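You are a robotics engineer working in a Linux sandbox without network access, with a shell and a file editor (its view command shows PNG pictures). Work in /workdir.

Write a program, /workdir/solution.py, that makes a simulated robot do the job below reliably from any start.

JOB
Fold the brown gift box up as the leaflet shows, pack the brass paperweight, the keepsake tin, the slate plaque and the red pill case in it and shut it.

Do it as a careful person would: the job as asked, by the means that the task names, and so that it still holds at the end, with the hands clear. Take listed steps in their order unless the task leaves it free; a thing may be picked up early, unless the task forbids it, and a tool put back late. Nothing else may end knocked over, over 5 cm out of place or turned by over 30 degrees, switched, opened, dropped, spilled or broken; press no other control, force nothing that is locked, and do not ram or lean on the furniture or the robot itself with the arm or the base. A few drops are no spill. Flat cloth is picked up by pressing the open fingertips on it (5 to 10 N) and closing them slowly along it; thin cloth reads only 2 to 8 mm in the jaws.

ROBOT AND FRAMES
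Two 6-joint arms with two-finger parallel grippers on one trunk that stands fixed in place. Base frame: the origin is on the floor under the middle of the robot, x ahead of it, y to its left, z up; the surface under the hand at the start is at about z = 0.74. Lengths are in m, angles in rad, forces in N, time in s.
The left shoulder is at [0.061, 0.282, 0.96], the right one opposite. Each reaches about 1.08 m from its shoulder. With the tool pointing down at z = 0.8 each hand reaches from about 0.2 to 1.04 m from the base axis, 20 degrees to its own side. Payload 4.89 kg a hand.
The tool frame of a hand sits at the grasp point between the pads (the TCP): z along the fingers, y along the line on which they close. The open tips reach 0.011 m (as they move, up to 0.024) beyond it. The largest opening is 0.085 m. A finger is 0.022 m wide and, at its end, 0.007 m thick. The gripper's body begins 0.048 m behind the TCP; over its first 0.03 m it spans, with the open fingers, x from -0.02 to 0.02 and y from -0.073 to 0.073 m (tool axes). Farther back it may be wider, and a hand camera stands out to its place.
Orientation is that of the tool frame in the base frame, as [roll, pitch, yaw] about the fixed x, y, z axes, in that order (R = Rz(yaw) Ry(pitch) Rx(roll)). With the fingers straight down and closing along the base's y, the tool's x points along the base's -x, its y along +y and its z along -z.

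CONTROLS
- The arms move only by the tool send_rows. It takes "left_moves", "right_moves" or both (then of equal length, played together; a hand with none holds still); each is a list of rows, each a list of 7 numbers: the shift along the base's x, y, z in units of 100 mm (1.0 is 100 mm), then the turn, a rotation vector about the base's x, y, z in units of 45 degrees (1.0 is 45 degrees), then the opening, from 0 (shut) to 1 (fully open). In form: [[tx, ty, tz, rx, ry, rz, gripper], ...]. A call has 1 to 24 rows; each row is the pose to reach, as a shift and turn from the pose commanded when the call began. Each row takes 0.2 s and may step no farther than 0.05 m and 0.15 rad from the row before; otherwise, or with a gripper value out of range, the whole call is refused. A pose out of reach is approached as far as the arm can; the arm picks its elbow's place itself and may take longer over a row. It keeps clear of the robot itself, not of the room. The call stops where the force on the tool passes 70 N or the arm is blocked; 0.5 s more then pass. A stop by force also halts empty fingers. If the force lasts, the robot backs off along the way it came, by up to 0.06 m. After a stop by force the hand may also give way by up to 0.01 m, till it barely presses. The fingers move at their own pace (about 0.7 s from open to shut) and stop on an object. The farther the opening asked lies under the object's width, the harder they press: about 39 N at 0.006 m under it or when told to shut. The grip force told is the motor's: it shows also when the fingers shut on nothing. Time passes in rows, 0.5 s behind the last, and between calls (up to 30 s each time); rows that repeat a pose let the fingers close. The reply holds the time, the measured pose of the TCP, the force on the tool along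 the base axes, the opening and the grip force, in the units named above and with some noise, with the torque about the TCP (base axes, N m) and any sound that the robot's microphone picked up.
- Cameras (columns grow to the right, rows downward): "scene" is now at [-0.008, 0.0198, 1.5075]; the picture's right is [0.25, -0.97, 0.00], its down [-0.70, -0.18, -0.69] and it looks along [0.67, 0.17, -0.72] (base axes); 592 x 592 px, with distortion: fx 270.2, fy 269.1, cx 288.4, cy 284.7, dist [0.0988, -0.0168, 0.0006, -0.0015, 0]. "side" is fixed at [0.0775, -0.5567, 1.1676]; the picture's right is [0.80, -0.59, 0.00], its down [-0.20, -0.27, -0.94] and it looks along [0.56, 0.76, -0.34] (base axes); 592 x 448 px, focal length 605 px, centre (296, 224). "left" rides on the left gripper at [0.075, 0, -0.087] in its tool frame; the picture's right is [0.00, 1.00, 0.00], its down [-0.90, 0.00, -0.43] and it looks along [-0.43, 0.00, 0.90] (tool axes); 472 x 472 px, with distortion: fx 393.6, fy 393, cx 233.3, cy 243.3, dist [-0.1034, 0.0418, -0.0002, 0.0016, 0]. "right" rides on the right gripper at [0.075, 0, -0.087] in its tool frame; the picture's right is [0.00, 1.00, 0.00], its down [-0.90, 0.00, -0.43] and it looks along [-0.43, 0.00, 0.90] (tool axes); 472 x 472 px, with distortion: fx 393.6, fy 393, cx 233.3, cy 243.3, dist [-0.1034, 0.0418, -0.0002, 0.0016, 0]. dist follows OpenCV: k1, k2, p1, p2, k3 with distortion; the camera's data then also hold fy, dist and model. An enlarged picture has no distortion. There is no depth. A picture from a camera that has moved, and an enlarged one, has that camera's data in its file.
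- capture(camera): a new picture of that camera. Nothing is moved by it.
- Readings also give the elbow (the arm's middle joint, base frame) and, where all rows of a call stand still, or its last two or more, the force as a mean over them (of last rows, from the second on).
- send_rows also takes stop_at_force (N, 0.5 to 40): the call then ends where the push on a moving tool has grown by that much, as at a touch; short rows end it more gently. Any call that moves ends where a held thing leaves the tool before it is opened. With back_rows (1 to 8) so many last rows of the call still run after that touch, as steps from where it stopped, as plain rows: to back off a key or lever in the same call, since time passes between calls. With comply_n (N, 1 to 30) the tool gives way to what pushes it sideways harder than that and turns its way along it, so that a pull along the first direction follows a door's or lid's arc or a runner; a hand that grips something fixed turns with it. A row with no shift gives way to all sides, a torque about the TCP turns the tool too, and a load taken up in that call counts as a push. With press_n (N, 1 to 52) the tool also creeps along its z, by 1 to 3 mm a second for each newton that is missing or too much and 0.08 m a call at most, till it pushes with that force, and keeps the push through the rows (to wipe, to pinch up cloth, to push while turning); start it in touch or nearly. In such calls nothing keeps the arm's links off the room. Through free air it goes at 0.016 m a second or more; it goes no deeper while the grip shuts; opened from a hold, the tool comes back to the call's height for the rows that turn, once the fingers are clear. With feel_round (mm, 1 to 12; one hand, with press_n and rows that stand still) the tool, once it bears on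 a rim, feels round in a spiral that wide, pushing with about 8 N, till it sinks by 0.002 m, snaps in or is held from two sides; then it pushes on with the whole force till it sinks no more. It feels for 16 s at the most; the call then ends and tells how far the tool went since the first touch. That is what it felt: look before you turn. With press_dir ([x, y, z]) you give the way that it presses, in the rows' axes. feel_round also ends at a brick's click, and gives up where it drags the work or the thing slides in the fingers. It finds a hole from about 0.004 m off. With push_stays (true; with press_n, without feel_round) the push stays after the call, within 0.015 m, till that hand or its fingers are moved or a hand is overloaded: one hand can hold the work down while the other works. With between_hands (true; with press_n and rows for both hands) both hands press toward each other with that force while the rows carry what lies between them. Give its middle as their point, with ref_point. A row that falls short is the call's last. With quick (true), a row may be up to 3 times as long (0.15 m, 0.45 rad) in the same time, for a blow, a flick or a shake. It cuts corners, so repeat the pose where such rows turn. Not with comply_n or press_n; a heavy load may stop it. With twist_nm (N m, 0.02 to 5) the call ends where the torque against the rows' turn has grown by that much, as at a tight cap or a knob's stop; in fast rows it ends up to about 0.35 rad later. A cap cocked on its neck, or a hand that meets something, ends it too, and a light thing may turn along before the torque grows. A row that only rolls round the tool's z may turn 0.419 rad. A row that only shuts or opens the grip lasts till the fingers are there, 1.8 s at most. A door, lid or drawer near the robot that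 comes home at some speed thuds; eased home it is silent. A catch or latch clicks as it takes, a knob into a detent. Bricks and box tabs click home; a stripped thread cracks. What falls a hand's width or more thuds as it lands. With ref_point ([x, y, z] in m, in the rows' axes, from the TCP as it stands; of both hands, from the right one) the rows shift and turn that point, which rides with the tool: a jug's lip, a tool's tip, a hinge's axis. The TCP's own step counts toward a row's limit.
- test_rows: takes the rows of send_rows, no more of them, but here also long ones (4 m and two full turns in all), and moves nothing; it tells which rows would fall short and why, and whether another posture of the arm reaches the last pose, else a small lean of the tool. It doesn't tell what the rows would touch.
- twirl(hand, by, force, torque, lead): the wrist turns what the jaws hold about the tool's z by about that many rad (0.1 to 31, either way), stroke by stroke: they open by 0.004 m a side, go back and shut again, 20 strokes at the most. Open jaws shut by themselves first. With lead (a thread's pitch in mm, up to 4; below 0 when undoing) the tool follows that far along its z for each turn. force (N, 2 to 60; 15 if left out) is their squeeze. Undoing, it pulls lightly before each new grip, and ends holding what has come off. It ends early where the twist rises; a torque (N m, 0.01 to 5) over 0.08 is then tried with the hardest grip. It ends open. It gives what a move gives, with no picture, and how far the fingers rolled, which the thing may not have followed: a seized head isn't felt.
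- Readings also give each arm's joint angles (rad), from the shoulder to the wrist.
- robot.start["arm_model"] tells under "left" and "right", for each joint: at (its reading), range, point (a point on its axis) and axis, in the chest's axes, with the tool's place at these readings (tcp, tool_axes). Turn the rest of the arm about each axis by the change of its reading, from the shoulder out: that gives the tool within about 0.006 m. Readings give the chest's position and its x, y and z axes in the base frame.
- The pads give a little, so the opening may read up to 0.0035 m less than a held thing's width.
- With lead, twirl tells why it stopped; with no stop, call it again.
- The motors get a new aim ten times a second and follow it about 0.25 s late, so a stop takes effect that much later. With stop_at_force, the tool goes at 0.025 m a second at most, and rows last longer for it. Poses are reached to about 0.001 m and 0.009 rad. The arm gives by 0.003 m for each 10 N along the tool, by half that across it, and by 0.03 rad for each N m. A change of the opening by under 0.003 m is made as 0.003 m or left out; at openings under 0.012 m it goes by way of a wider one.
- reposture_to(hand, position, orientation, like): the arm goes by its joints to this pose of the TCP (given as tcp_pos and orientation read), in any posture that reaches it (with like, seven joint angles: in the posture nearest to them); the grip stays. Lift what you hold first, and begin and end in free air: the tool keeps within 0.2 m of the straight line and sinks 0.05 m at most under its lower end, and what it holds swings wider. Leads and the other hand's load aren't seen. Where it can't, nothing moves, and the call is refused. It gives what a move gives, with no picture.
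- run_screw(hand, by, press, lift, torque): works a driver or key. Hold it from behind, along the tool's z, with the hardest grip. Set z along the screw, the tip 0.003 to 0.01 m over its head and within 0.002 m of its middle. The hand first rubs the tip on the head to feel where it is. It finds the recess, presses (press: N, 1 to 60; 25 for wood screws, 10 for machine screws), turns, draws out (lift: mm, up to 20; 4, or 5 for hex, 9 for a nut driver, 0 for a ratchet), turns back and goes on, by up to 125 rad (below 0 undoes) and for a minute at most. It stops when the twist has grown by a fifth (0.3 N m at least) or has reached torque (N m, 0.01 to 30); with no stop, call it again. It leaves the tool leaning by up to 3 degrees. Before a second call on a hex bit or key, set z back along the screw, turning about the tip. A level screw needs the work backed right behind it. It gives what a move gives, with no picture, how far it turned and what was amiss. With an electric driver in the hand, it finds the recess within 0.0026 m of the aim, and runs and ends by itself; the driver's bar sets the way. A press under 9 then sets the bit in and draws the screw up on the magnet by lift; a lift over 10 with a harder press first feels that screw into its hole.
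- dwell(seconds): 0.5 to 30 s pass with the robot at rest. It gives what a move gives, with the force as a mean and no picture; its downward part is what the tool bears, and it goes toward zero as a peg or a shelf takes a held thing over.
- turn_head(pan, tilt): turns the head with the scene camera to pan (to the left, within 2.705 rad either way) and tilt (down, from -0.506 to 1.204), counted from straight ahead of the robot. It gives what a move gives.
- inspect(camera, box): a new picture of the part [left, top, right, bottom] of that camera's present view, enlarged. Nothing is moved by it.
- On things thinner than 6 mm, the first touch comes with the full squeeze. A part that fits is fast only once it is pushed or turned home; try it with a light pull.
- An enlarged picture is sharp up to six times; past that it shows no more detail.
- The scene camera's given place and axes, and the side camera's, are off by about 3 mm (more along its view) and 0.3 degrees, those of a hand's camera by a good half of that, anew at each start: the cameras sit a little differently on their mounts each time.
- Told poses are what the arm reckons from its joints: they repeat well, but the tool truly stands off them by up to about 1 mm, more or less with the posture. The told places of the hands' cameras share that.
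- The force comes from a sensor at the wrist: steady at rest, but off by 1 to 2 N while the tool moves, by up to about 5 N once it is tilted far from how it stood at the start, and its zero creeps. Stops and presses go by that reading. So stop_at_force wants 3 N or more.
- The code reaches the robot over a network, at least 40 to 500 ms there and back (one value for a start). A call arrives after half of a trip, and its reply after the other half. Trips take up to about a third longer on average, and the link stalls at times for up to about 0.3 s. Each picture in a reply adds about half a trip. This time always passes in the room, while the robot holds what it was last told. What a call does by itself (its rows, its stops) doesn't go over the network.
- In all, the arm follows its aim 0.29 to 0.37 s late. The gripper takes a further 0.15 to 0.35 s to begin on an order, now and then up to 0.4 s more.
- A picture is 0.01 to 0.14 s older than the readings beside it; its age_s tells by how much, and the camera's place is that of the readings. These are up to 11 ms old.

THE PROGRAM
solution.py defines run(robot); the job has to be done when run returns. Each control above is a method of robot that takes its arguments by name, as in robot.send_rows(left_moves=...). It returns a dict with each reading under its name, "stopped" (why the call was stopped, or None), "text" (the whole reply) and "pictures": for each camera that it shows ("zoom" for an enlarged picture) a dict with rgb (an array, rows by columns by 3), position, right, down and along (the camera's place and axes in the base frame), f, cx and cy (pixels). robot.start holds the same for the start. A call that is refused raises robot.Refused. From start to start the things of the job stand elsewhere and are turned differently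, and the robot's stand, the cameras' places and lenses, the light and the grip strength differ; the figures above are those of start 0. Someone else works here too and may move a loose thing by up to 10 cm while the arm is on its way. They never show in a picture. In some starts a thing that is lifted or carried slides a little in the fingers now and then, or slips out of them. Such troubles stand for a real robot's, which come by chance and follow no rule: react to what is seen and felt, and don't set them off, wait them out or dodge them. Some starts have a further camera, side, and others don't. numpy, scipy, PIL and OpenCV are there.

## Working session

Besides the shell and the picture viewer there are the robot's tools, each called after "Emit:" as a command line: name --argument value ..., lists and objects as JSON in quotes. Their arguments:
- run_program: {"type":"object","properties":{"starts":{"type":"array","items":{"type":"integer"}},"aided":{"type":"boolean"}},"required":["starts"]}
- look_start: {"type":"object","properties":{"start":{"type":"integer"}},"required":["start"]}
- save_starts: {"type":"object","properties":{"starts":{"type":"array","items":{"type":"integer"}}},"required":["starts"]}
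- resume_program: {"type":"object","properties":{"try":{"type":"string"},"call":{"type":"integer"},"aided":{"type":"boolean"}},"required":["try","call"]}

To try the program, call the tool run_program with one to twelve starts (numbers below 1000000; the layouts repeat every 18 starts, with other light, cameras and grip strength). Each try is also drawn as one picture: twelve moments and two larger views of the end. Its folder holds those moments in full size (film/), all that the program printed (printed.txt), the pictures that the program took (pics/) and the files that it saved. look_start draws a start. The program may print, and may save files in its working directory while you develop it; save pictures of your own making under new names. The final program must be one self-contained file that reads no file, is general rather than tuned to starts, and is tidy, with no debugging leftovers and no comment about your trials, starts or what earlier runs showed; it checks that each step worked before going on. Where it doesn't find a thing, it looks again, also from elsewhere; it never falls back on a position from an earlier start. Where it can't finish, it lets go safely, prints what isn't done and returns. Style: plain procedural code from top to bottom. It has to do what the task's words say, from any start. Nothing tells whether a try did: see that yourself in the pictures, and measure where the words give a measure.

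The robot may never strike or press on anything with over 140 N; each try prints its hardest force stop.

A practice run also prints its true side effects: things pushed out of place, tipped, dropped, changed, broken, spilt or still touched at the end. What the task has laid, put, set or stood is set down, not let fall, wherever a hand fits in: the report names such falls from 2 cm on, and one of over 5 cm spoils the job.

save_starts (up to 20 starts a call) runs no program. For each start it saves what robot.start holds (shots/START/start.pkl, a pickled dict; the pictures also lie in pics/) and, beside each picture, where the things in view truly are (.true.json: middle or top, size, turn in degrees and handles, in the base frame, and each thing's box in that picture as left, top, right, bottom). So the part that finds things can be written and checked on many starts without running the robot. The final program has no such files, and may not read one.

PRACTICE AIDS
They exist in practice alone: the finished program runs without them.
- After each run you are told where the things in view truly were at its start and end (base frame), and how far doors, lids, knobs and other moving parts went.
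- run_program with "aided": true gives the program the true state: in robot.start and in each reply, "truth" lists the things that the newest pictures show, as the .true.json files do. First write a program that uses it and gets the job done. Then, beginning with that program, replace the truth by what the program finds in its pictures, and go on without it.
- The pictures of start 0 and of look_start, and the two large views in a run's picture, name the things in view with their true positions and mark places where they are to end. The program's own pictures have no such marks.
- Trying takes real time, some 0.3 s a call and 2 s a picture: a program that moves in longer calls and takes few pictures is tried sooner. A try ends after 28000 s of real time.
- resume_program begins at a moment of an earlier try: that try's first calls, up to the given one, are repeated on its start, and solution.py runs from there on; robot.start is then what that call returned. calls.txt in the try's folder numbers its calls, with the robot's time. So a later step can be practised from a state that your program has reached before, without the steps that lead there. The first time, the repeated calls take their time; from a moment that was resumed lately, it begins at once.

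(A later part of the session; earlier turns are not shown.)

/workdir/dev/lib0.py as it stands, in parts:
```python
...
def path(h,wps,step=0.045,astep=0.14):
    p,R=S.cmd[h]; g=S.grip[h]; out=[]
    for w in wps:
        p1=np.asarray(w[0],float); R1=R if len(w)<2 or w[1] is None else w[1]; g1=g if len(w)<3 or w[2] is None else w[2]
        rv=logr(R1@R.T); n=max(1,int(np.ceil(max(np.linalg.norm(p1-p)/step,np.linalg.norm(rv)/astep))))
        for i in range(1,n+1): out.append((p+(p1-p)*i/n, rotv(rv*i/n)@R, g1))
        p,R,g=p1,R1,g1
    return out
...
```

```bash
cd /workdir && sed -n 861,1240p solution.py; ls runs/066_start148/pics | grep -v json | tr '\n' ' '
```

```text
    work(s, [finger(edge_at(length, a)[0] - np.interp(a, [40, 70], [7.5, 4.5]), max(1.5, edge_at(length, a)[1] - drop))
             for a in np.linspace(13, 90, 9)])


def overbend(s, finger, r, bend, seconds):
    """Bends an upright panel on and keeps it there, since card springs back by about two fifths."""
    arc = [finger(edge_at(r, a)[0] - 4 * sin(a), edge_at(r, a)[1] + 1.2 * cos(a))
           for a in np.linspace(90, bend, int((bend - 90) / 12) + 2)]
    work(s, arc)
    wait(seconds)
    work(s, arc[::-1] + [finger(32, r - 6), finger(32, r + 30)])


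def fold_side(s):
    pin_floor(-s, 0)
    finger = pusher((s * 86.5, 0), (s, 0))
    nudge_up(s, SIDE[s], finger, 49.8, 7.5, 36)
    push_up(s, finger, 49.8, 9.2)
    overbend(s, finger, 41, 151, 7)
    park(s)
    S.bends.update({EAR[s, 1]: -12, EAR[s, -1]: -12})
    track_box(SIDE[s])
    return S.bends[SIDE[s]] > 65


def on_ear(s, e, bend):
    """The fingertips low on the outside of the ear at the end e of side s."""
    along = np.array([-s * sin(bend), e * cos(bend), 0])
    inward = np.array([-s * cos(bend), -e * sin(bend), 0])
    lean = np.interp(bend, [100, 146], [14, 6])
    return pose(np.array([s * 88, e * 73.5, 10 + 11 * sin(bend)]) + 44 * along - CARD / 2 * inward,
                inward * tan(lean) + DOWN, e * inward, dx=e * 11)


def fold_ears(s):
    pin_floor(-s, 0 if s < 0 else 30)
    for e in (1, -1):
        if S.bends.get(EAR[s, e], 0) < 45:
            start = shifted(on_ear(s, e, 0), S.axes @ [s * 22, 0, 0])
            work(s, [raised(s, 100), over(start, 100), start])
            work(s, [on_ear(s, e, a) for a in np.linspace(0, 146, 12)])
            wait(6)
            work(s, [on_ear(s, e, a) for a in np.linspace(146, 75, 6)[1:]] + [over(on_ear(s, e, 75), 100)])
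    work(s, [pose((s * 45, -45, 200), (-s * 0.15, 0, -1), (0, -1, 0))])
    view = hand_view(s, place(MIDDLE), 310)
    S.bends.update({SIDE[s]: 80, EAR[s, 1]: 85, EAR[s, -1]: 85})
    lies = S.origin, S.yaw
    fit_box(view)
    weight = card_weight(view, silhouette(view, box_solids(S.origin, S.yaw, S.bends)))
    for ear in EAR[s, 1], EAR[s, -1]:
        guesses = {bend: box_solids(S.origin, S.yaw, {**S.bends, ear: bend}) for bend in (85, -12)}
        S.bends[ear] = max(guesses, key=lambda bend: gathered(view, weight, guesses[bend]))
    set_box(*lies)
    park(s)
    return S.bends[EAR[s, 1]] > 0 and S.bends[EAR[s, -1]] > 0


def curl_front():
    """Creases the inner wall, so that it stands on the flat front wall."""
    pin_floor(-1, 30)
    nudge_up(1, 'inner wall', pusher((0, -131.5), (0, -1)), 50.8, 7, 45, rise=0.85)
    finger = pusher((0, -135), (0, -1))
    push_up(1, finger, 47.3, 11.5)
    overbend(1, finger, 37, 144, 2)
    park(1)
    track_box('inner wall')
    return S.bends['inner wall'] > 55


def lift_front():
    """Creases the front wall by lifting it by the inner wall."""
    def grip(bend, slant, opening, r=28):
        v, z = -76.5 - 58.5 * cos(bend) - r * cos(slant), CARD / 2 + 58.5 * sin(bend) + r * sin(slant)
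        return pose((25, v, z), (0, cos(slant), -sin(slant)), (1, 0, 0), opening)

    pin_floor(-1, 30)
    start = S.bends.get('front wall', 0)
    work(1, [over(grip(start, 78 + start * 0.4, 36)), grip(start, 78 + start * 0.4, 36)])
    work(1, [grip(start, 78 + start * 0.4, 0)])
    work(1, [grip(a, 78 + a * 0.4, 0) for a in np.linspace(start, 78, 8)[1:]])
    work(1, [grip(60, 102, 0), grip(45, 96, 0), grip(36, 105, 0)])
    work(1, [grip(36, 105, 40)])
    work(1, [grip(36, 105, 40, 70)])
    park(1)
    S.bends['inner wall'] = 69
    track_box('front wall')
    return S.bends['front wall'] > 22


def fork(v, z, lean, opening=36):
    """The right hand across the front wall, the edge of its outer fingertip at (v, z), leaning toward the robot."""
    return pose((19, v + opening / 2 * cos(lean), z + opening / 2 * sin(lean)), (0, sin(lean), -cos(lean)), (1, 0, 0), opening)


def press_tabs():
    """Presses on the rolled wall. The right hand's pinch leads the tabs, but has to ease for the wall to sink."""
    top = leaning(-1, -55, -70.4, 57, 22)
    move({-1: [raised(-1, 110), over(top, 110)]})
    move({-1: [shifted(top, [1, 0, 6])]})
    press(-1, 52)
    for _ in range(3):
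        work(1, [opened(S.aim[1], 16)])
        wait(1 if S.clicked else 3)
        if S.clicked:
            break
        work(1, [opened(S.aim[1], 0)])
        wait(0.5)
    move({-1: [shifted(top, [0, 0, 10]), over(top, 120)]})


def roll_front():
    """Stands the front wall up, rolls the inner wall over the ears and presses it down till its tabs click."""
    pin_floor(-1, 30)
    work(1, [over(fork(-168, 40, 45), 150), fork(-168, 40, 45), fork(-148, 25, 45)])
    work(1, [fork(-79.5 - 70 * cos(a), 55 * sin(a) - 10, 45) for a in np.linspace(36, 90, 7)])
    work(1, [fork(-79.5, 43, lean) for lean in np.linspace(38, 0, 6)])
    S.bends.update({'wall top': 90, 'inner wall': 90, SIDE[1]: 88, SIDE[-1]: 88})
    for opening, z, deeper in (30, 43, 37), (24, 37, 29), (18, 29, 18), (13, 18, 7):
        work(1, [fork(-79, z, 0, opening)] * 2)
        work(1, [fork(-79, (z + deeper) / 2, 0, opening), fork(-79, deeper, 0, opening)])
    work(1, [fork(-73.3, 7, 0, 0)] * 2)
    if gap(1) < 13:
        press_tabs()
    if S.clicked:
        work(1, [opened(S.aim[1], 0)])
        set_box(LID_PLACE, WORK_YAW)
        move({1: [fork(-73.3, 7, 0, 0)]}, step=12)
    work(1, [opened(S.aim[1], 85)] * 3)


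def front_is_locked():
    park(*HAND)
    S.bends['front wall'] = 90
    track_box('front wall')
    S.built = S.clicked and S.bends['front wall'] > 65
    if S.built:
        S.bends['front wall'] = 90
    return S.built


def lock_front():
    if 'wall top' in S.bends and front_is_locked():
        return True
    roll_front()
    return front_is_locked()


# ---------------------------------------------------------------- folding and shutting the lid

def on_side_wall(s, tilt, opening, back=0):
    """Hand s on its side wall, with the body of the box tilted up about the back crease."""
    v, z = -86 - back * sin(35), 22 + back * cos(35)
    return pose((s * 86.5, 76.5 + v * cos(tilt) + z * sin(tilt), CARD / 2 - v * sin(tilt) + z * cos(tilt)),
                (0, sin(35 - tilt), -cos(35 - tilt)), (0, -1, 0), opening)


def pin_lid(s):
    """The right hand leans out to its side; the left one leans toward the robot too, to leave the flap free."""
    take_hold(s, lambda: leaning(1, 50, 212) if s > 0 else pose((-20, 188, CARD), (tan(18), tan(28), -1), (0, -1, 0), dx=11))


def swing_body():
    """Takes the body by its left wall, swings it up against the pinned lid and lets it go again."""
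    tilt = S.bends['floor']
    work(-1, [over(on_side_wall(-1, tilt, 30, 50)), on_side_wall(-1, tilt, 30, 50), on_side_wall(-1, tilt, 30)])
    work(-1, [on_side_wall(-1, tilt, 0)])
    if move({-1: [on_side_wall(-1, a, 0) for a in np.linspace(tilt, 88, 12)]}):
        wait(1)
        work(-1, [on_side_wall(-1, a, 0) for a in np.linspace(88, 38, 6)])
    release_at = S.aim[-1]
    work(-1, [opened(release_at, 30)])
    work(-1, [opened(shifted(release_at, -60 * release_at[1][:, 2]), 30)])
    S.bends['floor'] = 25


def crease_back():
    """Creases the back wall, and does so anew if the wall has slipped from the fingers too early."""
    pin_lid(1)
    for _ in range(3):
        if S.bends['floor'] < 27:
            swing_body()
            pin_lid(1)
    return S.bends['floor'] > 10


def fold_wing(s):
    """Bends the wing just upright: it has to stay springy, for the wings' grip keeps the lid shut."""
    pin_lid(-s)
    finger = pusher((s * 82, 207), (s, 0))
    nudge_up(s, WING[s], finger, 41.8, 7.5, 38)
    push_up(s, finger, 41.8, 7.4)
    overbend(s, finger, 34, 92, 0.5)
    park(s)
    track_box(WING[s])
    return S.bends[WING[s]] > 35


def fold_flap():
    """Bends the flap so far that it springs back to square. Only a look from the side tells that from flat."""
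    pin_lid(-1)
    finger, aside = pusher((-10, 270), (0, 1)), pose((200, 320, 130), DOWN, (1, 0, 0))
    work(1, [aside])
    nudge_up(1, 'flap', finger, 42.5, 7.5, 38)
    push_up(1, finger, 42.5, 7.6)
    overbend(1, finger, 34, 153, 7)
    work(1, [aside, pose((170, 260, 200), DOWN, (1, 0, 0), 85)])
    fit_box(hand_view(1, place(MIDDLE), 310), 'flap')
    S.bends['flap'] = min(S.bends['flap'], 90)
    park(1)
    track_box()
    return S.bends['flap'] > 65


def lower_body():
    """Lets the lid go and presses the floor back on the table."""
    def on_floor(tilt):
        return pose((0, 76.5 - 60 * cos(tilt) + CARD / 2 * sin(tilt), CARD + 60 * sin(tilt)), DOWN, (-1, 0, 0))

    park(*HAND)
    move({-1: [over(on_floor(50), 200), on_floor(50)]})
    move({-1: [on_floor(a) for a in np.linspace(50, -2, 14)] + [on_floor(-2), on_floor(10)]})
    park(-1)
    S.bends['floor'], S.bends['back wall'] = 0, S.bends['floor'] + S.bends['back wall']
    track_box('back wall', 'floor')
    return S.bends['floor'] < 5


def on_wing(s, back, lid, wing, out=0):
    """Hand s on the outside of its wing, with the back wall, the lid and the wing bent so."""
    back = min(back, 93)
    slope, under = back + lid, 25 * sin(wing)
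    return pose((s * (83.5 + 25 * cos(wing) + out), 76.5 + 51.8 * cos(back) + 112 * cos(slope) - under * sin(slope),
                 CARD / 2 + 51.8 * sin(back) + 112 * sin(slope) + under * cos(slope)),
                (-s * tan(28), 0, -1), (s, 0, 0), dx=-11)


def on_lid(z):
    return pose((30, -35, z), (-0.15, 0, -1), (1, 0, 0))


def on_flap(v, z):
    return pose((-50, v, z), (tan(25), tan(17), -1), (-1, 0, 0))


def measure_lid():
    """Finds how the lid stands. The head camera looks square on it, so the right hand's has to tell its slope."""
    def fitted(lid):
        set_box(*lies)
        S.bends['lid'] = lid
        return fit_box(view, 'back wall')

    park(*HAND)
    S.bends.update({'back wall': 45, 'lid': 20, WING[1]: 52, WING[-1]: 52})
    track_box('lid', 'back wall')
    move({1: [raised(1, 260), pose((145, 80, 310), (-tan(15), 0, -1), (1, 0, 0), 85)]})
    lies, view = (S.origin, S.yaw), hand_view(1, place(MIDDLE), 310)
    fitted(max(range(0, 97, 8), key=fitted))


def guide_lid():
    """Carries the lid over by its wings, till they are inside the walls.

    The fingertips rise under the slanting wings, which settle on them, and squeeze them in once they bear the lid.
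    """
    def carried(here, goal):
        return {s: [on_wing(s, *bends) for bends in np.linspace(here, goal, 6)] for s in HAND}

    back, lid = S.bends['back wall'], S.bends['lid']
    under = back - 5, lid, 52
    stages = (back + 25, lid, 54), (back + 45, lid, 98), (93, max(lid, 32), 98), (93, 64, 98)
    start = {s: on_wing(s, *under, out=35) for s in HAND}
    move({s: [raised(s, 160), over(start[s], 160), start[s]] for s in HAND})
    free = force(1) - force(-1)
    move(carried(under, stages[0]))
    for here, goal in zip(stages, stages[1:]):
        move(carried(here, goal))
        if (force(1) - force(-1) - free) @ S.axes[:, 0] < 3:
            move({s: [on_wing(s, *goal, out=45), over(on_wing(s, *goal, out=45), 190)] for s in HAND})
            return False
    aside = {s: on_wing(s, *stages[-1], out=15) for s in HAND}
    move({1: [aside[1], over(aside[1], 170), on_lid(150), on_lid(120), on_lid(105)]})
    move({-1: [aside[-1], shifted(aside[-1], S.axes @ [0, -62, 0])]})
    return True


def tuck_flap():
    """The left hand holds the flap in while the right one lowers the lid, so that it passes inside the front wall."""
    move({-1: [on_flap(v, 79) for v in (-98, -86, -77, -68.5)]})
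    move({1: [on_lid(z) for z in np.linspace(101, 80, 5)], -1: [on_flap(-69.5, z) for z in np.linspace(77, 68, 5)]})
    move({-1: [on_flap(-85, 80), pose((-150, -85, 120), (tan(25), 0, -1), (-1, 0, 0))]})


def shut():
    """Shuts the lid, keeps it pressed till its creases have settled, and looks from the side whether it stays."""
    measure_lid()
    if S.bends['back wall'] + S.bends['lid'] > 148:
        move({1: [on_lid(170), on_lid(120), on_lid(105)], -1: [raised(-1, 170), on_flap(-98, 170)]})
    elif not guide_lid():
        return False
    tuck_flap()
    move({1: [on_lid(50)]}, stop_at_force=15)
    wait(10)
    move({1: [shifted(S.aim[1], [0, 0, 10]), on_lid(150)]})
    move({1: [pose((190, 0, 130), (-tan(25), 0, -1), (1, 0, 0), 85)], -1: [upright((380, 420), 260, 90, 85)]})
    wait(4)
    S.bends.update({'back wall': 90, 'lid': 70, WING[1]: 88, WING[-1]: 88})
    agrees = fit_box(hand_view(1, place((-80, 0, 0)), 330), 'lid', 'back wall')
    park(1)
    return agrees > 0.35 and S.bends['lid'] + S.bends['back wall'] > 174

# ---------------------------------------------------------------- the job

def let_go():
    """Sets down what is carried, opens the jaws a little and lifts both hands away."""
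    if S.carrier:
        move({S.carrier: [shifted(S.aim[S.carrier], [0, 0, TABLE + 20 - S.aim[S.carrier][0][2]])]}, stop_at_force=5)
        S.carrier = None
    move({s: [(*measured(s), gap(s) + 12 if gap(s) > 1.5 else 0)] for s in HAND})
    move({s: [raised(s, 160)] for s in HAND})
    park(*HAND)


def attempt(step, *arguments):
    """Tries a step up to three times, till its own check says that it has worked."""
    for _ in range(3):
        try:
            if step(*arguments):
                return True
        except (RuntimeError, S.robot.Refused) as trouble:
            print(f'{step.__name__}: {trouble}')
            let_go()
    return False


def begin(robot):
    S.robot, S.reply = robot, robot.start
    S.aim = {s: (*measured(s), min(85.0, gap(s))) for s in HAND}
    S.hand_error = {s: np.zeros(2) for s in HAND}
    S.table, S.carrier, S.pressing, S.packed = None, None, set(), set()
    S.clicked, S.built = False, False


STEPS = [
    ('find the blank', find_blank),
    ('make room for it', make_room),
    ('lay it straight', lay_straight),
    ('check the room round it', make_room),
    ('measure it', calibrate),
    ('fold the right side', fold_side, 1),
    ('fold the left side', fold_side, -1),
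    ('fold the left ears', fold_ears, -1),
    ('fold the right ears', fold_ears, 1),
    ('crease the inner wall', curl_front),
    ('crease the front wall', lift_front),
    ('lock the front wall', lock_front),
    ('crease the back wall', crease_back),
    ('bend the left wing', fold_wing, -1),
    ('bend the right wing', fold_wing, 1),
    ('bend the flap', fold_flap),
    ('set the body down', lower_body),
    ('pack the gifts', pack),
    ('shut the lid', shut),
]


def run(robot):
    begin(robot)
    done = 0
    try:
        while done < len(STEPS) and attempt(*STEPS[done][1:]):
            done += 1
        let_go()
    except (RuntimeError, robot.Refused) as trouble:
        print(f'The hands could not be drawn back: {trouble}')
    if done < len(STEPS):
        print('Not done: ' + ', '.join(step[0] for step in STEPS[done:]) + '.')
    else:
        print('The box is folded, packed and shut.')
000_left.png 000_right.png 000_scene.png 000_side.png 004_scene.png 005_zoom.png 007_zoom.png 010_right.png 021_right.png 033_right.png 045_zoom.png 053_zoom.png 059_zoom.png 064_zoom.png 069_zoom.png 072_zoom.png 074_zoom.png 077_right.png 079_right.png 084_zoom.png 087_zoom.png 102_zoom.png 108_zoom.png 127_zoom.png 128_zoom.png 142_left.png 149_zoom.png 163_right.png 165_zoom.png 179_zoom.png 180_zoom.png 188_zoom.png 189_zoom.png 217_zoom.png 219_zoom.png 222_zoom.png 232_zoom.png 233_zoom.png 246_zoom.png 251_zoom.png 264_zoom.png 265_zoom.png 279_right.png 282_zoom.png 287_zoom.png 289_zoom.png 290_zoom.png 292_right.png 300_zoom.png 302_right.png 304_zoom.png 306_right.png 312_zoom.png 318_right.png 323_zoom.png 330_right.png 335_zoom.png 341_right.png 347_zoom.png 353_zoom.png 354_zoom.png 356_zoom.png 358_right.png 375_right.png 
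```

View /workdir/dev/ends_066.png

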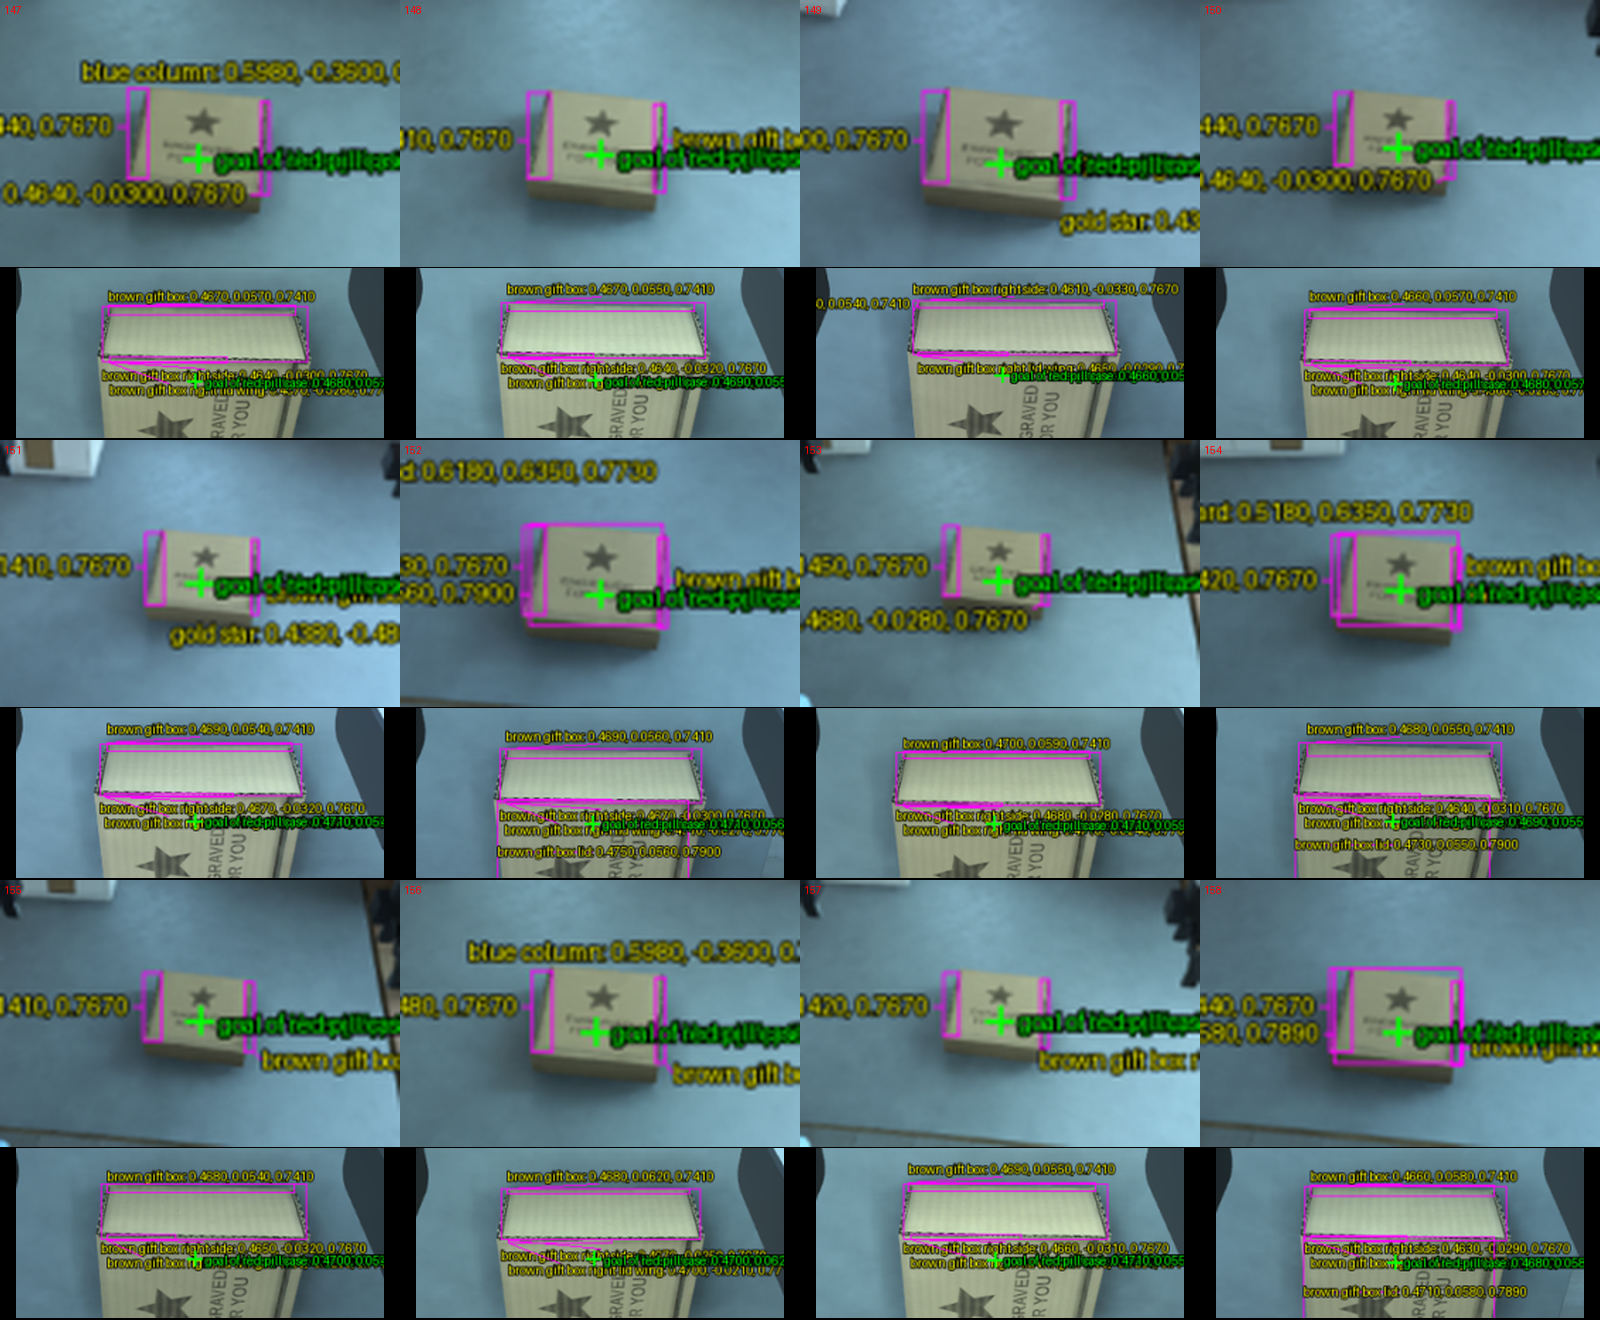

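```bash
cd /workdir && python3 - <<'E'
import glob, os, json
for d in sorted(glob.glob('runs/066_start*')):
    L=[l.split() for l in open(d+'/calls.txt')]
    kinds=[l[3] for l in L]
    dw=[i for i,k in enumerate(kinds) if k=='dwell']
    # flap dwell is third from last; after it: flap look, pick-ups, lid look, then final dwells
    seg=kinds[dw[-3]:dw[-2]]
    caps=seg.count('capture')
    pre=kinds[:dw[0]]
    print(d[-3:],'captures between flap and shut',caps,'(6 = four pick-ups)','inspects',seg.count('inspect'),'rows',seg.count('send_rows'),'| before folding: captures',pre.count('capture'),'inspects',pre.count('inspect'),'| inspects between dwells',[kinds[a:b].count('inspect') for a,b in zip(dw,dw[1:])])
E
cmp solution.py runs/066_start147/solution.py && echo "solution.py = tested file"
```

```text
147 captures between flap and shut 6 (6 = four pick-ups) inspects 11 rows 58 | before folding: captures 7 inspects 13 | inspects between dwells [2, 2, 0, 1, 0, 1, 4, 3, 2, 2, 2, 11, 0]
148 captures between flap and shut 8 (6 = four pick-ups) inspects 13 rows 67 | before folding: captures 6 inspects 11 | inspects between dwells [2, 2, 0, 1, 0, 1, 4, 3, 2, 2, 2, 13, 0]
149 captures between flap and shut 6 (6 = four pick-ups) inspects 11 rows 58 | before folding: captures 7 inspects 12 | inspects between dwells [2, 2, 0, 1, 0, 1, 4, 4, 2, 2, 2, 11, 0]
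150 captures between flap and shut 6 (6 = four pick-ups) inspects 11 rows 58 | before folding: captures 6 inspects 12 | inspects between dwells [2, 2, 0, 1, 0, 1, 4, 3, 2, 2, 2, 11, 0]
151 captures between flap and shut 6 (6 = four pick-ups) inspects 11 rows 58 | before folding: captures 6 inspects 13 | inspects between dwells [2, 2, 0, 1, 0, 1, 4, 3, 2, 2, 2, 11, 0]
152 captures between flap and shut 7 (6 = four pick-ups) inspects 13 rows 65 | before folding: captures 5 inspects 13 | inspects between dwells [2, 2, 0, 1, 0, 1, 4, 3, 2, 2, 2, 13, 0]
153 captures between flap and shut 6 (6 = four pick-ups) inspects 11 rows 58 | before folding: captures 6 inspects 12 | inspects between dwells [2, 2, 0, 1, 0, 1, 4, 3, 2, 2, 2, 11, 0]
154 captures between flap and shut 6 (6 = four pick-ups) inspects 11 rows 58 | before folding: captures 4 inspects 12 | inspects between dwells [2, 2, 0, 1, 0, 1, 4, 3, 2, 2, 2, 11, 0]
155 captures between flap and shut 6 (6 = four pick-ups) inspects 11 rows 58 | before folding: captures 6 inspects 11 | inspects between dwells [2, 2, 0, 1, 0, 1, 4, 3, 2, 2, 2, 11, 0]
156 captures between flap and shut 6 (6 = four pick-ups) inspects 11 rows 58 | before folding: captures 6 inspects 13 | inspects between dwells [2, 2, 0, 1, 0, 1, 4, 3, 2, 2, 2, 11, 0]
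157 captures between flap and shut 6 (6 = four pick-ups) inspects 11 rows 58 | before folding: captures 6 inspects 13 | inspects between dwells [2, 2, 0, 1, 0, 1, 4, 3, 2, 2, 2, 11, 0]
158 captures between flap and shut 6 (6 = four pick-ups) inspects 11 rows 59 | before folding: captures 5 inspects 11 | inspects between dwells [2, 2, 0, 1, 0, 1, 4, 3, 2, 2, 2, 11, 0]
solution.py = tested file
```

```bash
cd /workdir && python3 - <<'E'
from PIL import Image, ImageDraw
import glob, os
for st in (148,152):
    fs=sorted(glob.glob(f'runs/066_start{st}/pics/*.png'))[-19:-3]
    W=Image.new('RGB',(6*270,3*270))
    for i,f in enumerate(fs):
        W.paste(Image.open(f).convert('RGB').resize((270,270),Image.LANCZOS),((i%6)*270,(i//6)*270))
        ImageDraw.Draw(W).text(((i%6)*270+3,(i//6)*270+3),os.path.basename(f),fill='red')
    W.save(f'dev/pack_066_{st}.png')
E
python3 - <<'E'
for st in (149,150):
    L=[l.split() for l in open(f'/workdir/runs/066_start{st}/calls.txt')]
    dw=[i for i,l in enumerate(L) if l[3]=='dwell']
    print(st,' '.join(l[3][0]+':'+l[1] for l in L[dw[7]:dw[8]+1]))
E
```

```text
149 d:415.3 s:416.7 s:419.3 s:421.2 s:424.1 s:427.2 i:427.6 s:430.9 i:431.2 s:433.8 s:435.6 i:435.9 s:440.6 s:442.4 s:445.0 s:446.6 s:448.1 s:451.5 i:451.8 s:456.3 s:457.9 s:461.4 d:463.3
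150 d:400.4 s:401.8 s:403.4 s:405.1 s:407.5 s:410.4 i:410.8 s:414.2 i:414.6 s:417.0 s:418.8 i:419.1 s:423.7 s:425.5 s:428.8 d:430.7
```

View /workdir/dev/pack_066_148.png

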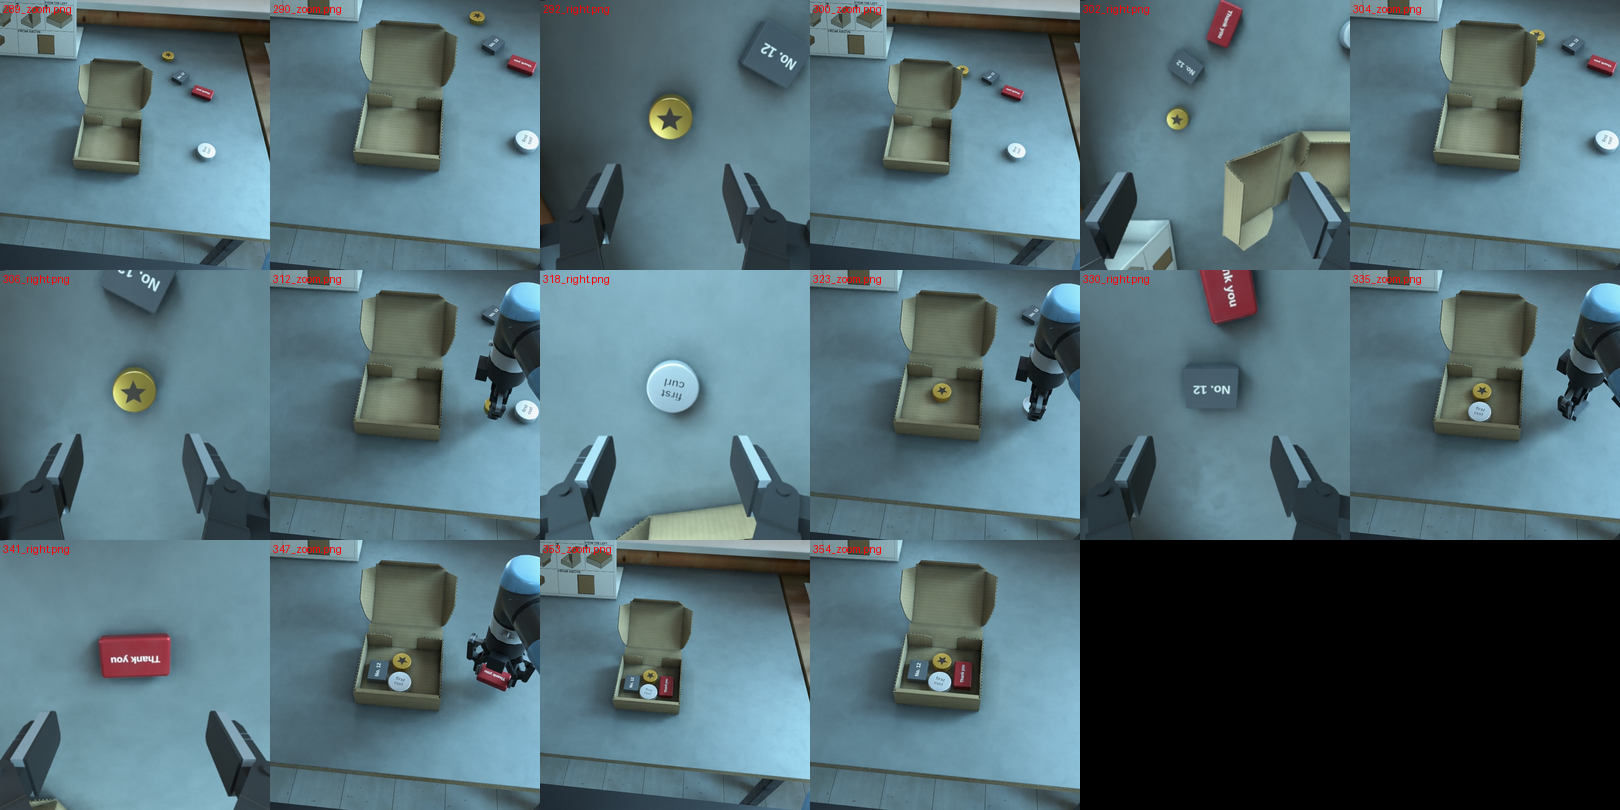

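View /workdir/dev/pack_066_152.png

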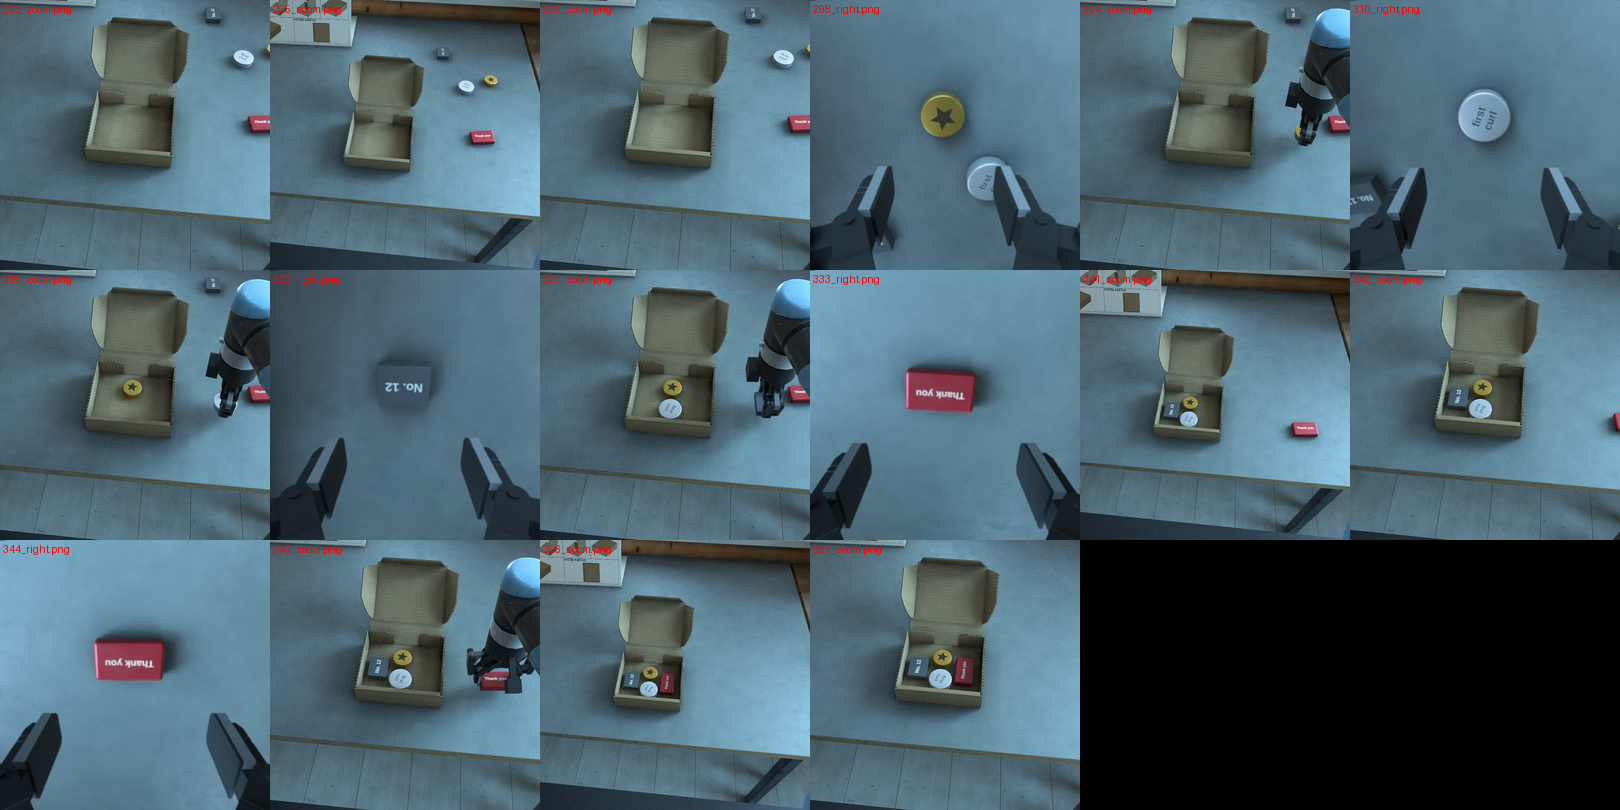

